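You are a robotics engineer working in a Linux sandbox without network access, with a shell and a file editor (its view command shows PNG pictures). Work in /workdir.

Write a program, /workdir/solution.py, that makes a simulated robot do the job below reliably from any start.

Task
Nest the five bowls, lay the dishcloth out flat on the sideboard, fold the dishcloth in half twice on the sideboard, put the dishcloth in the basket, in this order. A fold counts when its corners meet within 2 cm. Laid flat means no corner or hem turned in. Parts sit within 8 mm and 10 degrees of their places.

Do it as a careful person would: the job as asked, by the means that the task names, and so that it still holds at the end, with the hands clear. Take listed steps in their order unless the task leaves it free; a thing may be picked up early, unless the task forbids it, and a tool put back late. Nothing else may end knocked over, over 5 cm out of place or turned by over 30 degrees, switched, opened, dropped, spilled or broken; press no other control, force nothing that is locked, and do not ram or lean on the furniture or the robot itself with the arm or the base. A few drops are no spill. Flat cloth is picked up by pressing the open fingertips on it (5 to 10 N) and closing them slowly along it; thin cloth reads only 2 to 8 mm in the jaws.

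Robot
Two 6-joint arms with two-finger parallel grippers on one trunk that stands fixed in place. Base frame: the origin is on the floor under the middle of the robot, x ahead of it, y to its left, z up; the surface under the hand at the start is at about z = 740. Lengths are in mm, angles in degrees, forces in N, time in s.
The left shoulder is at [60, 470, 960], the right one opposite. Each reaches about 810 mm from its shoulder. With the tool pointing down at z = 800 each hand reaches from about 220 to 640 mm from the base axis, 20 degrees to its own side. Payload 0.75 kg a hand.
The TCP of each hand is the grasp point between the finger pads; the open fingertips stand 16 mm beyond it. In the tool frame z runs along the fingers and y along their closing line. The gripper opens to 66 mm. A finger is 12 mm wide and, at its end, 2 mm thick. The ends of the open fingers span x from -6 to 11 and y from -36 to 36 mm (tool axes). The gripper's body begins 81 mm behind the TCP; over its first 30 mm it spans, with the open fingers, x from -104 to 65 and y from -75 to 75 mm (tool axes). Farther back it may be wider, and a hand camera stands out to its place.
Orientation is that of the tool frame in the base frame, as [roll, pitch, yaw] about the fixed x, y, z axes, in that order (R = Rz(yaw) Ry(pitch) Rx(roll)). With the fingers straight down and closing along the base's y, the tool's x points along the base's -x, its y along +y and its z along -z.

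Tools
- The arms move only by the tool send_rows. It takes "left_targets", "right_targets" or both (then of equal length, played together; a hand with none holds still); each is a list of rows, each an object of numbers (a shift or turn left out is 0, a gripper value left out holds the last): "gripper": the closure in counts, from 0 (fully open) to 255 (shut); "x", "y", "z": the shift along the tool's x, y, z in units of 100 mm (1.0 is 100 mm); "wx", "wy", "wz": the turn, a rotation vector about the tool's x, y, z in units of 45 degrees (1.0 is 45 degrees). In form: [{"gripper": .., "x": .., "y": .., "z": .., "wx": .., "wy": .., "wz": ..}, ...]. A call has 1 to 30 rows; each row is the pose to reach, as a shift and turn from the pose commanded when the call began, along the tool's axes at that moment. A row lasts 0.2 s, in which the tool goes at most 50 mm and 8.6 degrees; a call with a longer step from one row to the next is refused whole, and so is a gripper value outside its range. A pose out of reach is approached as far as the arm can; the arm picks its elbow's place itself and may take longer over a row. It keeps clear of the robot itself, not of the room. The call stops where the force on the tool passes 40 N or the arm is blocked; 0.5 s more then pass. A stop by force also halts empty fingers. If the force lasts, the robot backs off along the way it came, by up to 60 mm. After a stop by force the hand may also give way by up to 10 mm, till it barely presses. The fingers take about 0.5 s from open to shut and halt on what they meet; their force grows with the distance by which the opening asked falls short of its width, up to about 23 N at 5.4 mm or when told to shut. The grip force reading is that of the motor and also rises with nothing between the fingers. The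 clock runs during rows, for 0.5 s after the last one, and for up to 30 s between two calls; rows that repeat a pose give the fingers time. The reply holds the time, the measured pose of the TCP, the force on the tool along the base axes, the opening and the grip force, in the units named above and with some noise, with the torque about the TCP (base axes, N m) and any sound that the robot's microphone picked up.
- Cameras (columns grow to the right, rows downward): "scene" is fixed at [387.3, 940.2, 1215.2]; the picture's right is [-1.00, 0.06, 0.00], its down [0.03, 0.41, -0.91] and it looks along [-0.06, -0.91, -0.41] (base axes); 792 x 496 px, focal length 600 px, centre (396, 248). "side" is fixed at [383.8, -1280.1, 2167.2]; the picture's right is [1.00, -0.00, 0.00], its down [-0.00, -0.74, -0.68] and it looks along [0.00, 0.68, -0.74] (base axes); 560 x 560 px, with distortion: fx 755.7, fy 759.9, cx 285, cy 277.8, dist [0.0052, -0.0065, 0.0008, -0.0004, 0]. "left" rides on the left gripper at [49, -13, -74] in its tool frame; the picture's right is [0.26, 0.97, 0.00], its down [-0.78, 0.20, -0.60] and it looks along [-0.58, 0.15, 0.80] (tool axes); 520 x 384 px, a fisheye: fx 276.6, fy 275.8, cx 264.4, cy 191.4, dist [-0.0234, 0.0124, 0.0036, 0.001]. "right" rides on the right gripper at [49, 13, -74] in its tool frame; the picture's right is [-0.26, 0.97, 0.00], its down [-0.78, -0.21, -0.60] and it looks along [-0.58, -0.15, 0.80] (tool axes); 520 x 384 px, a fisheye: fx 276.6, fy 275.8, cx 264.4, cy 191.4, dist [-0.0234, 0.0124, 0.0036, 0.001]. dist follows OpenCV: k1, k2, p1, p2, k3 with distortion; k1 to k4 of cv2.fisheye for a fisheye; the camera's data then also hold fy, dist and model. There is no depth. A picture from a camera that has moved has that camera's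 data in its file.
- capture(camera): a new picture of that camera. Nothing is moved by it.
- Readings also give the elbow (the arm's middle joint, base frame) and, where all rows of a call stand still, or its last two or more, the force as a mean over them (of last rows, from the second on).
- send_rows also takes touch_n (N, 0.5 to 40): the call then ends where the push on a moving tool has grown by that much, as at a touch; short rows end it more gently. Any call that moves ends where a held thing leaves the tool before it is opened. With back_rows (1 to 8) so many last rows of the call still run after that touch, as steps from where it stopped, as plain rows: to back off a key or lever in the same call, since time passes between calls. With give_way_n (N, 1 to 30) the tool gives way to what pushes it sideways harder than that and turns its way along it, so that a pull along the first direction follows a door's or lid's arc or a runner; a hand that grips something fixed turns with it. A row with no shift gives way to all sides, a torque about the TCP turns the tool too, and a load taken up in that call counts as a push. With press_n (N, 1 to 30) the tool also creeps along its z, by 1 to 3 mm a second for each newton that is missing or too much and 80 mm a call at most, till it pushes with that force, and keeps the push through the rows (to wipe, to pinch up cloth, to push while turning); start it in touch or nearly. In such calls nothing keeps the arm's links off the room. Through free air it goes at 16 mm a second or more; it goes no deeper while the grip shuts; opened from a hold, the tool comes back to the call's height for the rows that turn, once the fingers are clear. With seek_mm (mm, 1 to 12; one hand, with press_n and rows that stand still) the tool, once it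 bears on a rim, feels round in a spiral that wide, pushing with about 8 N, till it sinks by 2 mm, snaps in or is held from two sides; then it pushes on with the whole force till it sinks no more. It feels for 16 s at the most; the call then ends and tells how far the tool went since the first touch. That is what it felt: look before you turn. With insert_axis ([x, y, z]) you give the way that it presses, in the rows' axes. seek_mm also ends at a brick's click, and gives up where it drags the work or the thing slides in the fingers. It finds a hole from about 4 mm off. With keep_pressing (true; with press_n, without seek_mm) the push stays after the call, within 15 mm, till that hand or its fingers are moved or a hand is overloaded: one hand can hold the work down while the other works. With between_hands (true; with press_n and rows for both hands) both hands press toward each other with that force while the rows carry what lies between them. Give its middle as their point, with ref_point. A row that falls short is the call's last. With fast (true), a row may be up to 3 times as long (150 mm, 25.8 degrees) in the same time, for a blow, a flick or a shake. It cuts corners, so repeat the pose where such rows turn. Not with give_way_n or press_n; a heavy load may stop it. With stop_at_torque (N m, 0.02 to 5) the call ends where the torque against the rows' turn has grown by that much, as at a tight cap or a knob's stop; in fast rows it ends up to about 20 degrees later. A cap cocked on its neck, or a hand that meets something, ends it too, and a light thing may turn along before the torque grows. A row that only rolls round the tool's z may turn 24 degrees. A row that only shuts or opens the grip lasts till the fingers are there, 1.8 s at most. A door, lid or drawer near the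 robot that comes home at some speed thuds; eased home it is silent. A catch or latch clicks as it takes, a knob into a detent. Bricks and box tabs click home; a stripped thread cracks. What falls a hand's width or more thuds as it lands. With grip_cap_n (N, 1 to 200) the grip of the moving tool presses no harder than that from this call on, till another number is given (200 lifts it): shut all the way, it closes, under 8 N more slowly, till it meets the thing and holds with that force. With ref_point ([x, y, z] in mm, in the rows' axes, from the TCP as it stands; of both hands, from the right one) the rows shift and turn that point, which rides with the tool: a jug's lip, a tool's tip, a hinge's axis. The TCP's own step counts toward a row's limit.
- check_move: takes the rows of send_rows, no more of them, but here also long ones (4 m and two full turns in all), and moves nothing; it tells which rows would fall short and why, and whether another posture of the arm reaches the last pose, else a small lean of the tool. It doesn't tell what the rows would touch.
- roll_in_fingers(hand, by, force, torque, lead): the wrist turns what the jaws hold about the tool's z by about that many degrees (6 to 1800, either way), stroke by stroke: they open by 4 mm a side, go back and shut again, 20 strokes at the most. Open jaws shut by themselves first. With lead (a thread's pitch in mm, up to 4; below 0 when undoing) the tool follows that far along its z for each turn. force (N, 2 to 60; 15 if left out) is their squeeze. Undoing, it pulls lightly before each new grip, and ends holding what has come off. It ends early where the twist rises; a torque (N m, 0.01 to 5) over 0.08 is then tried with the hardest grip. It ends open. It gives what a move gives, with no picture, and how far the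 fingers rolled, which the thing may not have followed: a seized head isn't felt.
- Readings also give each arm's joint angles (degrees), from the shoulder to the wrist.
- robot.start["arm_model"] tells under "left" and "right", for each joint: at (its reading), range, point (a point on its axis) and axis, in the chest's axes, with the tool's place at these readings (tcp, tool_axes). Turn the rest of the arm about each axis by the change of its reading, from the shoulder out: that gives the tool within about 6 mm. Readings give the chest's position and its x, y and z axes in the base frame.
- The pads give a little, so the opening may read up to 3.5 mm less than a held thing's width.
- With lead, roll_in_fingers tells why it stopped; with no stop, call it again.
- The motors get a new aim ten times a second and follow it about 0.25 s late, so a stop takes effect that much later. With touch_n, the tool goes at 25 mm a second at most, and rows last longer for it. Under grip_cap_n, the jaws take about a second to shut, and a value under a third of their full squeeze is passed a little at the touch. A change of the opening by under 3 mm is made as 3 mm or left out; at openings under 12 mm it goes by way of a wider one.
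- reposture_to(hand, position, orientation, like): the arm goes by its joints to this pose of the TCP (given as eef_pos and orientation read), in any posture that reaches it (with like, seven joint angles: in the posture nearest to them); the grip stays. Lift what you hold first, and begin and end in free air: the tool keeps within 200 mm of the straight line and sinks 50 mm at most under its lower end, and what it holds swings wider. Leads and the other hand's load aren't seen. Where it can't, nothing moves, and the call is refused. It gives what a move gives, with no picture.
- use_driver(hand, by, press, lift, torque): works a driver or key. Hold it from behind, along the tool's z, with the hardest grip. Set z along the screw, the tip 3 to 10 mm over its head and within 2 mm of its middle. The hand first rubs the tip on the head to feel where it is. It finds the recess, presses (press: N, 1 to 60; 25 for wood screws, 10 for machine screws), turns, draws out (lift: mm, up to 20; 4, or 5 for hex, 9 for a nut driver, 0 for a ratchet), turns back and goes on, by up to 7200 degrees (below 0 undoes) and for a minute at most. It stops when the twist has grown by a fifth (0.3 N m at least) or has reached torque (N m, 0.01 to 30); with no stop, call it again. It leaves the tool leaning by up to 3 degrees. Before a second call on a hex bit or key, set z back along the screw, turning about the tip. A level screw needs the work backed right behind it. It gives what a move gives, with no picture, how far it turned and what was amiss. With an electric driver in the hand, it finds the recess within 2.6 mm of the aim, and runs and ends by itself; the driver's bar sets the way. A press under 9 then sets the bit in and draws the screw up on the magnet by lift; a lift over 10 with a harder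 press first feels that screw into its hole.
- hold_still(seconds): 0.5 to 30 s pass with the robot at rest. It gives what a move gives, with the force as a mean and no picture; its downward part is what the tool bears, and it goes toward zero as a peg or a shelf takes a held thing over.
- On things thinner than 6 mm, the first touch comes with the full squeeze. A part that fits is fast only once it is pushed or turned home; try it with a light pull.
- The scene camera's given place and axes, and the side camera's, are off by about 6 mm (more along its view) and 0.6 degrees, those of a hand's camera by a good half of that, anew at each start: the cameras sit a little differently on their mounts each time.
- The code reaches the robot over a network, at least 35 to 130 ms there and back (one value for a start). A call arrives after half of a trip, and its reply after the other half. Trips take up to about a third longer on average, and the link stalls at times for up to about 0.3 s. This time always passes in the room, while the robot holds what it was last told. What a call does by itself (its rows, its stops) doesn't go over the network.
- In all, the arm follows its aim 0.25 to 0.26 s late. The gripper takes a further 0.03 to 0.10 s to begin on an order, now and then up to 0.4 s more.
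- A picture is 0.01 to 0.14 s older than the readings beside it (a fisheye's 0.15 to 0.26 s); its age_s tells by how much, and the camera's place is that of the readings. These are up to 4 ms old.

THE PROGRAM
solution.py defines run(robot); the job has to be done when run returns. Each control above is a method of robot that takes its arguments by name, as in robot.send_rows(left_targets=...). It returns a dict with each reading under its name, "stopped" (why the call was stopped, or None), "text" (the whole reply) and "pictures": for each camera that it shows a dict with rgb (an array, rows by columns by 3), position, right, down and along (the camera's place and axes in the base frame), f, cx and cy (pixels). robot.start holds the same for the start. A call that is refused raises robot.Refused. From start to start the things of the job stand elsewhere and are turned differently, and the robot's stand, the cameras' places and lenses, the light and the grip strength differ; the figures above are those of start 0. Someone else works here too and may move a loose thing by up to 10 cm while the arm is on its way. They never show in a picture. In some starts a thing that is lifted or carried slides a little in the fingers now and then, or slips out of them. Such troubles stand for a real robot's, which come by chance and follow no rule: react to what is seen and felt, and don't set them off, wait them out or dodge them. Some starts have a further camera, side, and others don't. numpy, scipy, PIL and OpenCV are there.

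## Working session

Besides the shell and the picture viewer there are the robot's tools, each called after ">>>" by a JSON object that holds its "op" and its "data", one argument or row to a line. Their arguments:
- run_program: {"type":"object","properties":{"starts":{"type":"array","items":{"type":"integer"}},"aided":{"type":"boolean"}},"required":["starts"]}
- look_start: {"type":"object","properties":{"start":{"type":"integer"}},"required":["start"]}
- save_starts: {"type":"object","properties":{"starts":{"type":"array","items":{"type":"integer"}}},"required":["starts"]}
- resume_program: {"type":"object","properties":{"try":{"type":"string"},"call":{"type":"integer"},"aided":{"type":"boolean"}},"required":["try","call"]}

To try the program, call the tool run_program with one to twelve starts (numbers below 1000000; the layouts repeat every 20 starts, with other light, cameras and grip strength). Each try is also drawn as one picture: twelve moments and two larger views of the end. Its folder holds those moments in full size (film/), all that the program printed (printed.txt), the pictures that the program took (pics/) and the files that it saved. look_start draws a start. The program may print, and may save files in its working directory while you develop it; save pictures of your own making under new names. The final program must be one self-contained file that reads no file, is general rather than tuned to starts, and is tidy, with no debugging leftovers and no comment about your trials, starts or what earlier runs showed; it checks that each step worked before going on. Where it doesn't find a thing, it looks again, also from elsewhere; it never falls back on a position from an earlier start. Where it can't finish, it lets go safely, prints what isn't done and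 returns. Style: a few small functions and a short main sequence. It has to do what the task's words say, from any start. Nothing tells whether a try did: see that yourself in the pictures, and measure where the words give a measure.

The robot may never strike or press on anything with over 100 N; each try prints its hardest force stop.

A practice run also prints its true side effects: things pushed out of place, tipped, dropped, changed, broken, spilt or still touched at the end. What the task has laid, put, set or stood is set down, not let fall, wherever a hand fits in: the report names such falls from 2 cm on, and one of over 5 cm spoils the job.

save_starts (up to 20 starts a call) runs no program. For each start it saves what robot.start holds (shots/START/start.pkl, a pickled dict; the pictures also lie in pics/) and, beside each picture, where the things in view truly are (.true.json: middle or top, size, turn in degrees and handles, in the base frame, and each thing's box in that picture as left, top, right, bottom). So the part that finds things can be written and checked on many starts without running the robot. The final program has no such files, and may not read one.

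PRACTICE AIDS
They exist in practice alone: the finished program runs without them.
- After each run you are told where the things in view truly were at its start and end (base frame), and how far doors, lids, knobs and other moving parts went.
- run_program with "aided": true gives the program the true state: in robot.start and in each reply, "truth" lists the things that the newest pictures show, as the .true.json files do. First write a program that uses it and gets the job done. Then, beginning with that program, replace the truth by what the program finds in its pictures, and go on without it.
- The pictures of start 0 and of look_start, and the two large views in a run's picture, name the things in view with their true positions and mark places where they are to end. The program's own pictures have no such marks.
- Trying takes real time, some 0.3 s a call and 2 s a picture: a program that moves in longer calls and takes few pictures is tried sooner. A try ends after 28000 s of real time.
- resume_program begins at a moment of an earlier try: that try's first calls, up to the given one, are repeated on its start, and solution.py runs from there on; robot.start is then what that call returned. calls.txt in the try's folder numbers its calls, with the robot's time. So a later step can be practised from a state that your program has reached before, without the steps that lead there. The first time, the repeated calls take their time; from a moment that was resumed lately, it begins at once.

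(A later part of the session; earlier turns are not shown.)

View /workdir/v/a.jpg

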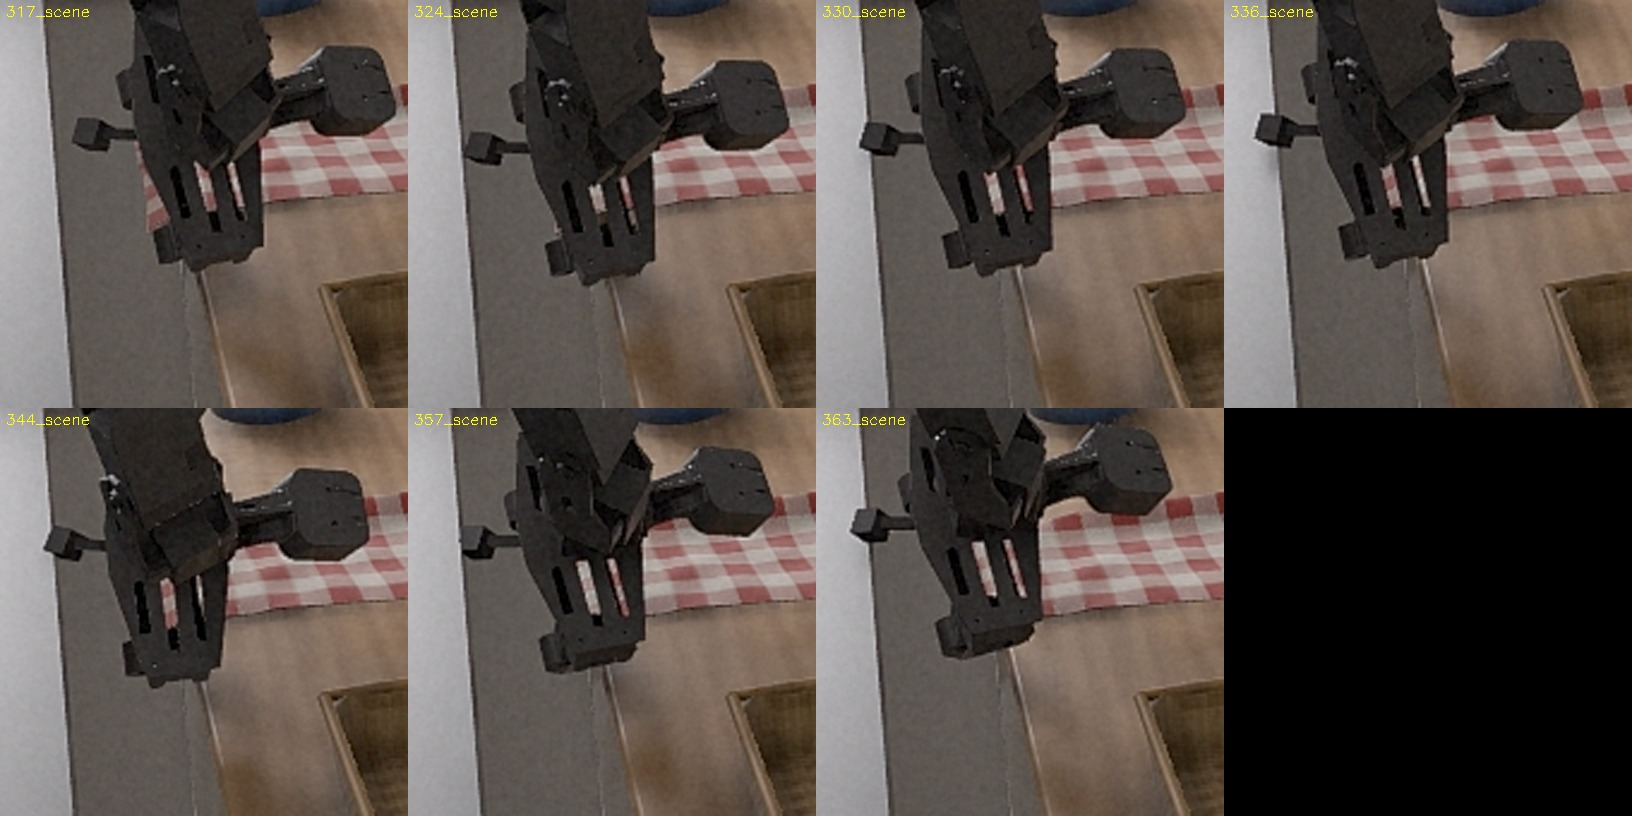

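```bash
cd /workdir; ls; wc -l src/*.py
```

```text
__pycache__
dev
old
pics
runs
shots
solution.py
src
src_070
start0
v
  308 src/1_core.py
   63 src/2_ways.py
  279 src/3_view.py
  196 src/4_bowls.py
  118 src/5_cloth_view.py
  293 src/6_cloth.py
   27 src/7_main.py
 1284 total
```

```bash
cd /workdir; cat src/1_core.py src/2_ways.py
```

```text
"""Nest five bowls, spread a dishcloth, fold it in half twice and lay it in the basket.

Lengths are in mm and angles in degrees, in the robot's base frame. The arms' readings are
off by several degrees, so they are first calibrated against what the hand cameras see.
"""
import cv2
import numpy as np
from scipy.spatial.transform import Rotation

TOP = 740.0                                   # height of the sideboard's top
UP = np.array([0.0, 0.0, 1.0])
OPEN = 66.0                                   # widest opening of the fingers
TIP = np.array([3.5, 0.0, 16.0])              # middle of the fingertips, tool frame
HAND = np.array([(x, side * y, z) for side in (-1, 1) for x, y, z in [   # the hand's outermost points
    (-106, 24, -92), (-106, 24, -140), (-37, 75, -65), (37, 75, -65), (-37, 75, -105), (37, 75, -105),
    (67, 28, -70), (-32, 55, -45), (32, 55, -45), (-40, 40, -210), (40, 40, -210)]], float)


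class Unfinished(Exception):
    """A step of the job could not be done."""


class Mishap(Unfinished):
    """A try at a step went wrong; it may be made again."""


# ---------------------------------------------------------------- geometry

def unit(v):
    return v / np.maximum(np.linalg.norm(v, axis=-1, keepdims=True), 1e-9)


def turn(vector):
    return Rotation.from_rotvec(vector, degrees=True).as_matrix()


def turn_vector(matrix):
    return Rotation.from_matrix(matrix).as_rotvec(degrees=True)


def level(heading):
    return np.array([np.cos(np.radians(heading)), np.sin(np.radians(heading)), 0.0])


def bearing(vector):
    return np.degrees(np.arctan2(vector[1], vector[0]))


def apart(a, b):
    """Distance between two points, seen from above."""
    return np.linalg.norm(a[:2] - b[:2])


def at(xy, height=0.0):
    """The point so high over the sideboard."""
    return np.array([xy[0], xy[1], TOP + height])


def pointing(yaw=0.0, lean=0.0, heading=0.0):
    """Tool axes: fingers down, turned by yaw, their tips then swung by lean toward heading."""
    return turn(lean * level(heading - 90)) @ turn(yaw * UP) @ np.diag([-1.0, 1.0, -1.0])


def fit(misses, expected, spread, scales, start=None):
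    """Parameters that make the misses (pixels) small, outliers aside, and stay near the expected.

    One Gauss-Newton step is made for each scale, the size of miss that still counts in full."""
    x = np.array(expected if start is None else start, float)
    stiffness = (3.0 / np.asarray(spread, float)) ** 2
    for scale in scales:
        here = misses(x)
        slopes = np.array([misses(x + step) - here for step in np.eye(len(x)) * 0.02]) / 0.02
        weighted = slopes / (1 + (here / scale) ** 2)
        x -= np.linalg.solve(weighted @ slopes.T + np.diag(stiffness),
                             weighted @ here + stiffness * (x - expected))
    return x


# ---------------------------------------------------------------- arms

class Arm:
    """One arm. Poses are (fingertip point, tool axes), corrected by the calibration."""
    JOINTS = [0, 1, 3, 4, 5, 6]
    FRICTION = np.array([0.12, 0.95, 0.35, 0.12, 0.17, 0.12])     # each joint's dead band
    GIVE = np.array([0.33, 0.36, 0.2, 0.5, 0.15, 0.8])            # its yield, degrees per N m
    asked = OPEN                                                  # the opening last asked for

    def __init__(self, name, start):
        model = start["arm_model"][name]
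        chest, axes = np.array(start["chest position"]), np.array(start["chest axes"])
        self.name, self.side = name, 1 if name == "left" else -1
        self.zero, self.range = (np.array(model[key])[self.JOINTS] for key in ("at", "range"))
        self.points = chest + np.array(model["point"])[self.JOINTS] @ axes
        self.axes = unit(np.array(model["axis"])[self.JOINTS] @ axes)
        self.tool = (chest + model["tcp"] @ axes,
                     Rotation.from_matrix((model["tool_axes"] @ axes).T).as_matrix())
        self.offset = np.zeros(6)             # true joint angles less their readings
        self.read(start)
        self.rebase()
        tcp, axes, _ = self.chain(self.joints)
        picture = start["pictures"][name]
        lens = np.array([picture[key] for key in ("right", "down", "along")]).T
        self.mount = ((picture["position"] - tcp) @ axes,
                      Rotation.from_matrix(axes.T @ lens).as_matrix())

    def chain(self, joints):
        """TCP, tool axes and Jacobian at these joint angles."""
        spin, shift, points, axes = np.eye(3), np.zeros(3), [], []
        turns = turn(self.axes * (joints - self.zero)[:, None])
        for step, point, axis in zip(turns, self.points, self.axes):
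            points.append(spin @ point + shift)
            axes.append(spin @ axis)
            shift, spin = shift + spin @ (point - step @ point), spin @ step
        tcp, axes = spin @ self.tool[0] + shift, np.array(axes)
        jacobian = np.vstack([np.radians(np.cross(axes, tcp - points)).T, 3 * axes.T])
        return tcp, spin @ self.tool[1], jacobian

    def solve(self, tcp, axes, joints):
        """Joint angles near the given ones for a pose of the TCP, or None."""
        for _ in range(30):
            here, now, jacobian = self.chain(joints)
            miss = np.r_[tcp - here, 3 * turn_vector(axes @ now.T)]
            if np.linalg.norm(miss) < 0.03:
                return joints
            step = np.linalg.solve(jacobian.T @ jacobian + 0.01 * np.eye(6), jacobian.T @ miss)
            joints = joints + step / max(1.0, abs(step).max() / 25)
        return None

    def joints_for(self, pose, near):
        """Readings at which the fingertips truly have this pose, or None."""
        joints = self.solve(pose[0] - pose[1] @ TIP, pose[1], near + self.offset)
        return None if joints is None else joints - self.offset

    def pose_at(self, joints):
        tcp, axes, _ = self.chain(joints + self.offset)
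        return tcp + axes @ TIP, axes

    def posture(self, pose):
        """Readings for a pose with the elbow up and the wrist not wound round, or None."""
        swing = -self.side * bearing(pose[0] - self.points[0])
        yaw = bearing(np.cross(pose[1][:, 1], UP))
        joints = self.joints_for(pose, np.array([swing, 30, 80, 0, 65, swing + self.side * yaw]))
        return None if joints is None else (joints + 180) % 360 - 180

    def ease(self, pose):
        """Degrees to spare in a pose before a joint limit, a stretched elbow or a straight wrist."""
        joints = self.posture(pose)
        if joints is None:
            return -90.0
        limits = np.r_[joints - self.range[:, 0], self.range[:, 1] - joints].min()
        return min(limits - 3, joints[2] - 28, joints[4] - 12)

    def read(self, reply):
        axes = Rotation.from_euler("xyz", reply[self.name + "_orientation"], degrees=True)
        joints = np.array(reply[self.name + "_joint angles"])[self.JOINTS]
        exact = self.solve(np.array(reply[self.name + "_eef_pos"]), axes.as_matrix(), joints)
        self.joints = joints if exact is None else exact
        self.width = reply[self.name + "_width"]
        self.force = np.array(reply[self.name + "_force"])
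        shoulder = self.chain(self.joints)[2][:, 1]
        torque = np.degrees(shoulder[:3]) @ self.force + 1000 * shoulder[3:] / 3 @ reply[self.name + "_moment"]
        self.load = torque / np.degrees(shoulder[2])      # upward force, as the shoulder feels it

    def rebase(self):
        """Take the present readings as the command, as the robot does after a stop."""
        self.aim = self.command = self.joints
        self.lead = np.zeros(6)               # slack taken up in the way each joint last moved
        self.sag = np.zeros(6)                # what the command needs beyond the aim

    @property
    def pose(self):
        return self.pose_at(self.joints)

    @property
    def holding(self):
        return self.asked == 0 and 0.8 < self.width < 16

    @property
    def goal(self):
        return self.pose_at(self.aim)

    def commands_along(self, poses, press):
        """Joint commands that lead through the poses, bearing down with a force, slack taken up."""
        aim, lead, commands = self.aim, self.lead, []
        for pose in poses:
            joints = self.joints_for(pose, aim)
            if joints is None:
                raise Unfinished(f"the {self.name} hand cannot reach {pose[0].round()}")
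            aim, lead = joints, np.clip(lead + 5 * (joints - aim), -self.FRICTION, self.FRICTION)
            torque = -press * np.degrees(self.chain(aim)[2][2]) / 1000 if press else 0.0
            commands.append(aim + lead + self.sag + self.GIVE * torque)
        return commands, aim, lead

    def row(self, base, command):
        """The row that takes the arm from one joint command to another."""
        (tcp0, axes0, _), (tcp, axes, _) = self.chain(base), self.chain(command)
        return np.r_[(tcp - tcp0) @ axes0 / 100, turn_vector(axes0.T @ axes) / 45]


def between(start, end, share):
    return (start[0] + share * (end[0] - start[0]),
            turn(share * turn_vector(end[1] @ start[1].T)) @ start[1])


def shifted(pose, shift):
    return pose[0] + shift, pose[1]


class Body:
    """Both arms, the link to the robot and what is known of the sideboard."""

    def __init__(self, robot):
        self.robot = robot
        self.left, self.right = Arm("left", robot.start), Arm("right", robot.start)
        self.arms = (self.left, self.right)
        self.front = self.wall = None         # x of the top's front and back edges
        self.bowls = bowl_set()

    def send(self, commands, grip=None, **options):
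        """Play joint commands {arm: [...]}, with openings per row; False if the robot stopped."""
        trail = {arm: [arm.command] for arm in commands}
        widths = []
        for index in range(len(next(iter(commands.values())))):
            steps = [arm.row(trail[arm][-1], commands[arm][index]) for arm in commands]
            parts = int(max(max(np.linalg.norm(s[:3]) / 0.46, np.linalg.norm(s[3:]) / 0.18)
                            for s in steps)) + 1
            for arm in commands:
                trail[arm] += list(np.linspace(trail[arm][-1], commands[arm][index], parts + 1)[1:])
            widths += [None if grip is None else grip[index]] * parts
        for first in range(0, len(widths), 30):
            targets = {}
            for arm in commands:
                rows = []
                for command, width in zip(trail[arm][first + 1:first + 31], widths[first:]):
                    row = arm.row(trail[arm][first], command).tolist()
                    rows.append(dict(zip(("x", "y", "z", "wx", "wy", "wz"), row)))
                    if width is not None:
                        rows[-1]["gripper"], arm.asked = float(255 * (1 - width / OPEN)), width
                targets[arm.name + "_targets"] = rows
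                arm.command = command
            reply = self.robot.send_rows(**targets, **options)
            for arm in self.arms:
                arm.read(reply)
            if reply["stopped"] or "out of reach" in reply["text"]:
                for arm in commands:
                    arm.rebase()
                return False
        return True

    def move(self, routes, speed=180.0, width=None, rest=1, press=0.0, **options):
        """Take arms through their poses {arm: [...]} in step; False if the robot stopped."""
        trails = {arm: [arm.goal] for arm in routes}
        for index in range(len(next(iter(routes.values())))):
            legs = [(trails[arm][-1], routes[arm][index]) for arm in routes]
            rows = int(max(max(np.linalg.norm(b[0] - a[0]) / (0.2 * speed),
                               np.linalg.norm(turn_vector(b[1] @ a[1].T)) / 7) for a, b in legs)) + 1
            for arm, (start, end) in zip(routes, legs):
                trails[arm] += [between(start, end, k / rows) for k in range(1, rows + 1)]
        plans = {arm: arm.commands_along(trail[1:] + trail[-1:] * rest, press)
                 for arm, trail in trails.items()}
        commands = {arm: plan[0] for arm, plan in plans.items()}
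        for arm, plan in plans.items():
            arm.aim, arm.lead = plan[1:]
        count = len(next(iter(commands.values())))
        return self.send(commands, None if width is None else [width] * count, **options)

    def go(self, routes, tolerance=None, **how):
        """Move through free air and, with a tolerance, correct until the readings are within it."""
        if not self.move(routes, **how):
            raise Mishap("an arm was stopped on its way")
        for _ in range(5 if tolerance else 0):
            off = [arm for arm in routes if np.linalg.norm(arm.pose[0] - arm.goal[0]) > tolerance]
            if not off:
                break
            for arm in off:
                miss = arm.aim - arm.joints
                arm.lead = np.where(abs(miss) > 0.1, np.sign(miss) * arm.FRICTION, arm.lead)
                arm.sag = np.clip(arm.sag + miss * (abs(miss) > 0.1), -2, 2)
            self.send({arm: [arm.aim + arm.lead + arm.sag] * 2 for arm in off})

    def fingers(self, arms, width, rows=1):
        """Bring the fingers to an opening, over so many rows."""
        widths = np.linspace(max(arm.width for arm in arms), width, rows + 1)[1:]
        return self.send({arm: [arm.command] * rows for arm in arms}, list(widths))

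    def room(self, pose):
        """How far the hand stays from the wall and from the robot's stand."""
        depth = pose[0][0] + (HAND - TIP) @ pose[1][0]
        return min(self.wall - depth.max(), depth.min() - self.front + 50)

    def park_pose(self, arm):
        return at((340, 400 * arm.side), 210), pointing()

    def begin(self, arm):
        """Go to the rest pose by an absolute move, so that the command is known from here on."""
        tip, axes = self.park_pose(arm)
        angles = Rotation.from_matrix(axes).as_euler("xyz", degrees=True)
        reply = self.robot.reposture_to(hand=arm.name, position=(tip - axes @ TIP).tolist(),
                                        orientation=angles.tolist())
        arm.read(reply)
        arm.rebase()
        arm.aim = arm.command = arm.joints_for((tip, axes), arm.joints)

    def look(self, arm):
        picture = self.robot.capture(camera=arm.name)["pictures"][arm.name]
        return View(picture, arm)



# ---------------------------------------------------------------- ways of the hands

def travel(body, arm, pose, clearance=75.0, **how):
    """Go to a pose by a way on which the fingertips keep a height over the sideboard."""
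    start, end = [(at(p, max(p[2] - TOP, clearance)), axes) for p, axes in (arm.goal, pose)]
    route = [start] if start[0][2] > arm.goal[0][2] + 1 else []
    joints = arm.posture(pose)
    if joints is not None and abs(joints - arm.aim)[5] > 80:
        for share in (1 / 3, 2 / 3):
            route.append((between(start, end, share)[0], arm.pose_at(arm.aim + share * (joints - arm.aim))[1]))
    route += [end] if end[0][2] > pose[0][2] + 1 else []
    body.go({arm: route + [pose]}, **how)


def make_way(body, arm, point):
    """Take the other hand off to its own side, if it is near a point that this one is going to."""
    other = body.right if arm is body.left else body.left
    if (other.goal[0][1] - point[1]) * other.side < 230:
        aside = np.clip(point[1] + 300 * other.side, -420, 420)
        travel(body, other, (at((340, aside), 150), pointing()), rest=0)


def overlook(body, arm, point, distance=230):
    """A view of a point from as nearly straight above as the arm allows."""
    make_way(body, arm, point)
    sight = np.array([-0.33, 0.08 * arm.side, 0.94])
    away = bearing(point - arm.points[0])
    for lean, heading in ((-16, 0), (-8, 0), (0, 0), (10, away), (20, away), (30, away), (40, away)):
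        axes = pointing(0, lean, heading)
        pose = point - axes @ (distance * sight + arm.mount[0] - TIP), axes
        if arm.ease(pose) > 8 and body.room(pose) > 15:
            break
    travel(body, arm, pose, rest=2, width=OPEN)
    return body.look(arm)


def carry(body, stations, speed=70, tolerance=None):
    """Take what the hands hold through the stations, each a pose for every hand."""
    for station in stations:
        routes = {arm: [pose] for arm, pose in station.items()}
        for _ in range(3):
            arrived = body.move(routes, speed, rest=int(station is stations[-1]))
            if not all(arm.holding for arm in station):
                raise Mishap("the fingers lost their hold")
            if arrived:
                break
        else:
            raise Mishap("an arm was stopped on its way")
    if tolerance:
        body.go(routes, tolerance=tolerance)


def let_go(body, arms):
    """Set down whatever these hands hold, open them and raise them clear."""
    holding = [arm for arm in arms if arm.holding]
    if holding:
        body.move({arm: [(at(arm.pose[0], 18), arm.pose[1])] for arm in holding}, speed=60, touch_n=10)
        body.fingers(holding, 12)
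    body.move({arm: [(at(arm.pose[0], max(85, arm.pose[0][2] - TOP)), arm.pose[1])] for arm in arms}, speed=70)
    body.fingers(arms, OPEN)
```

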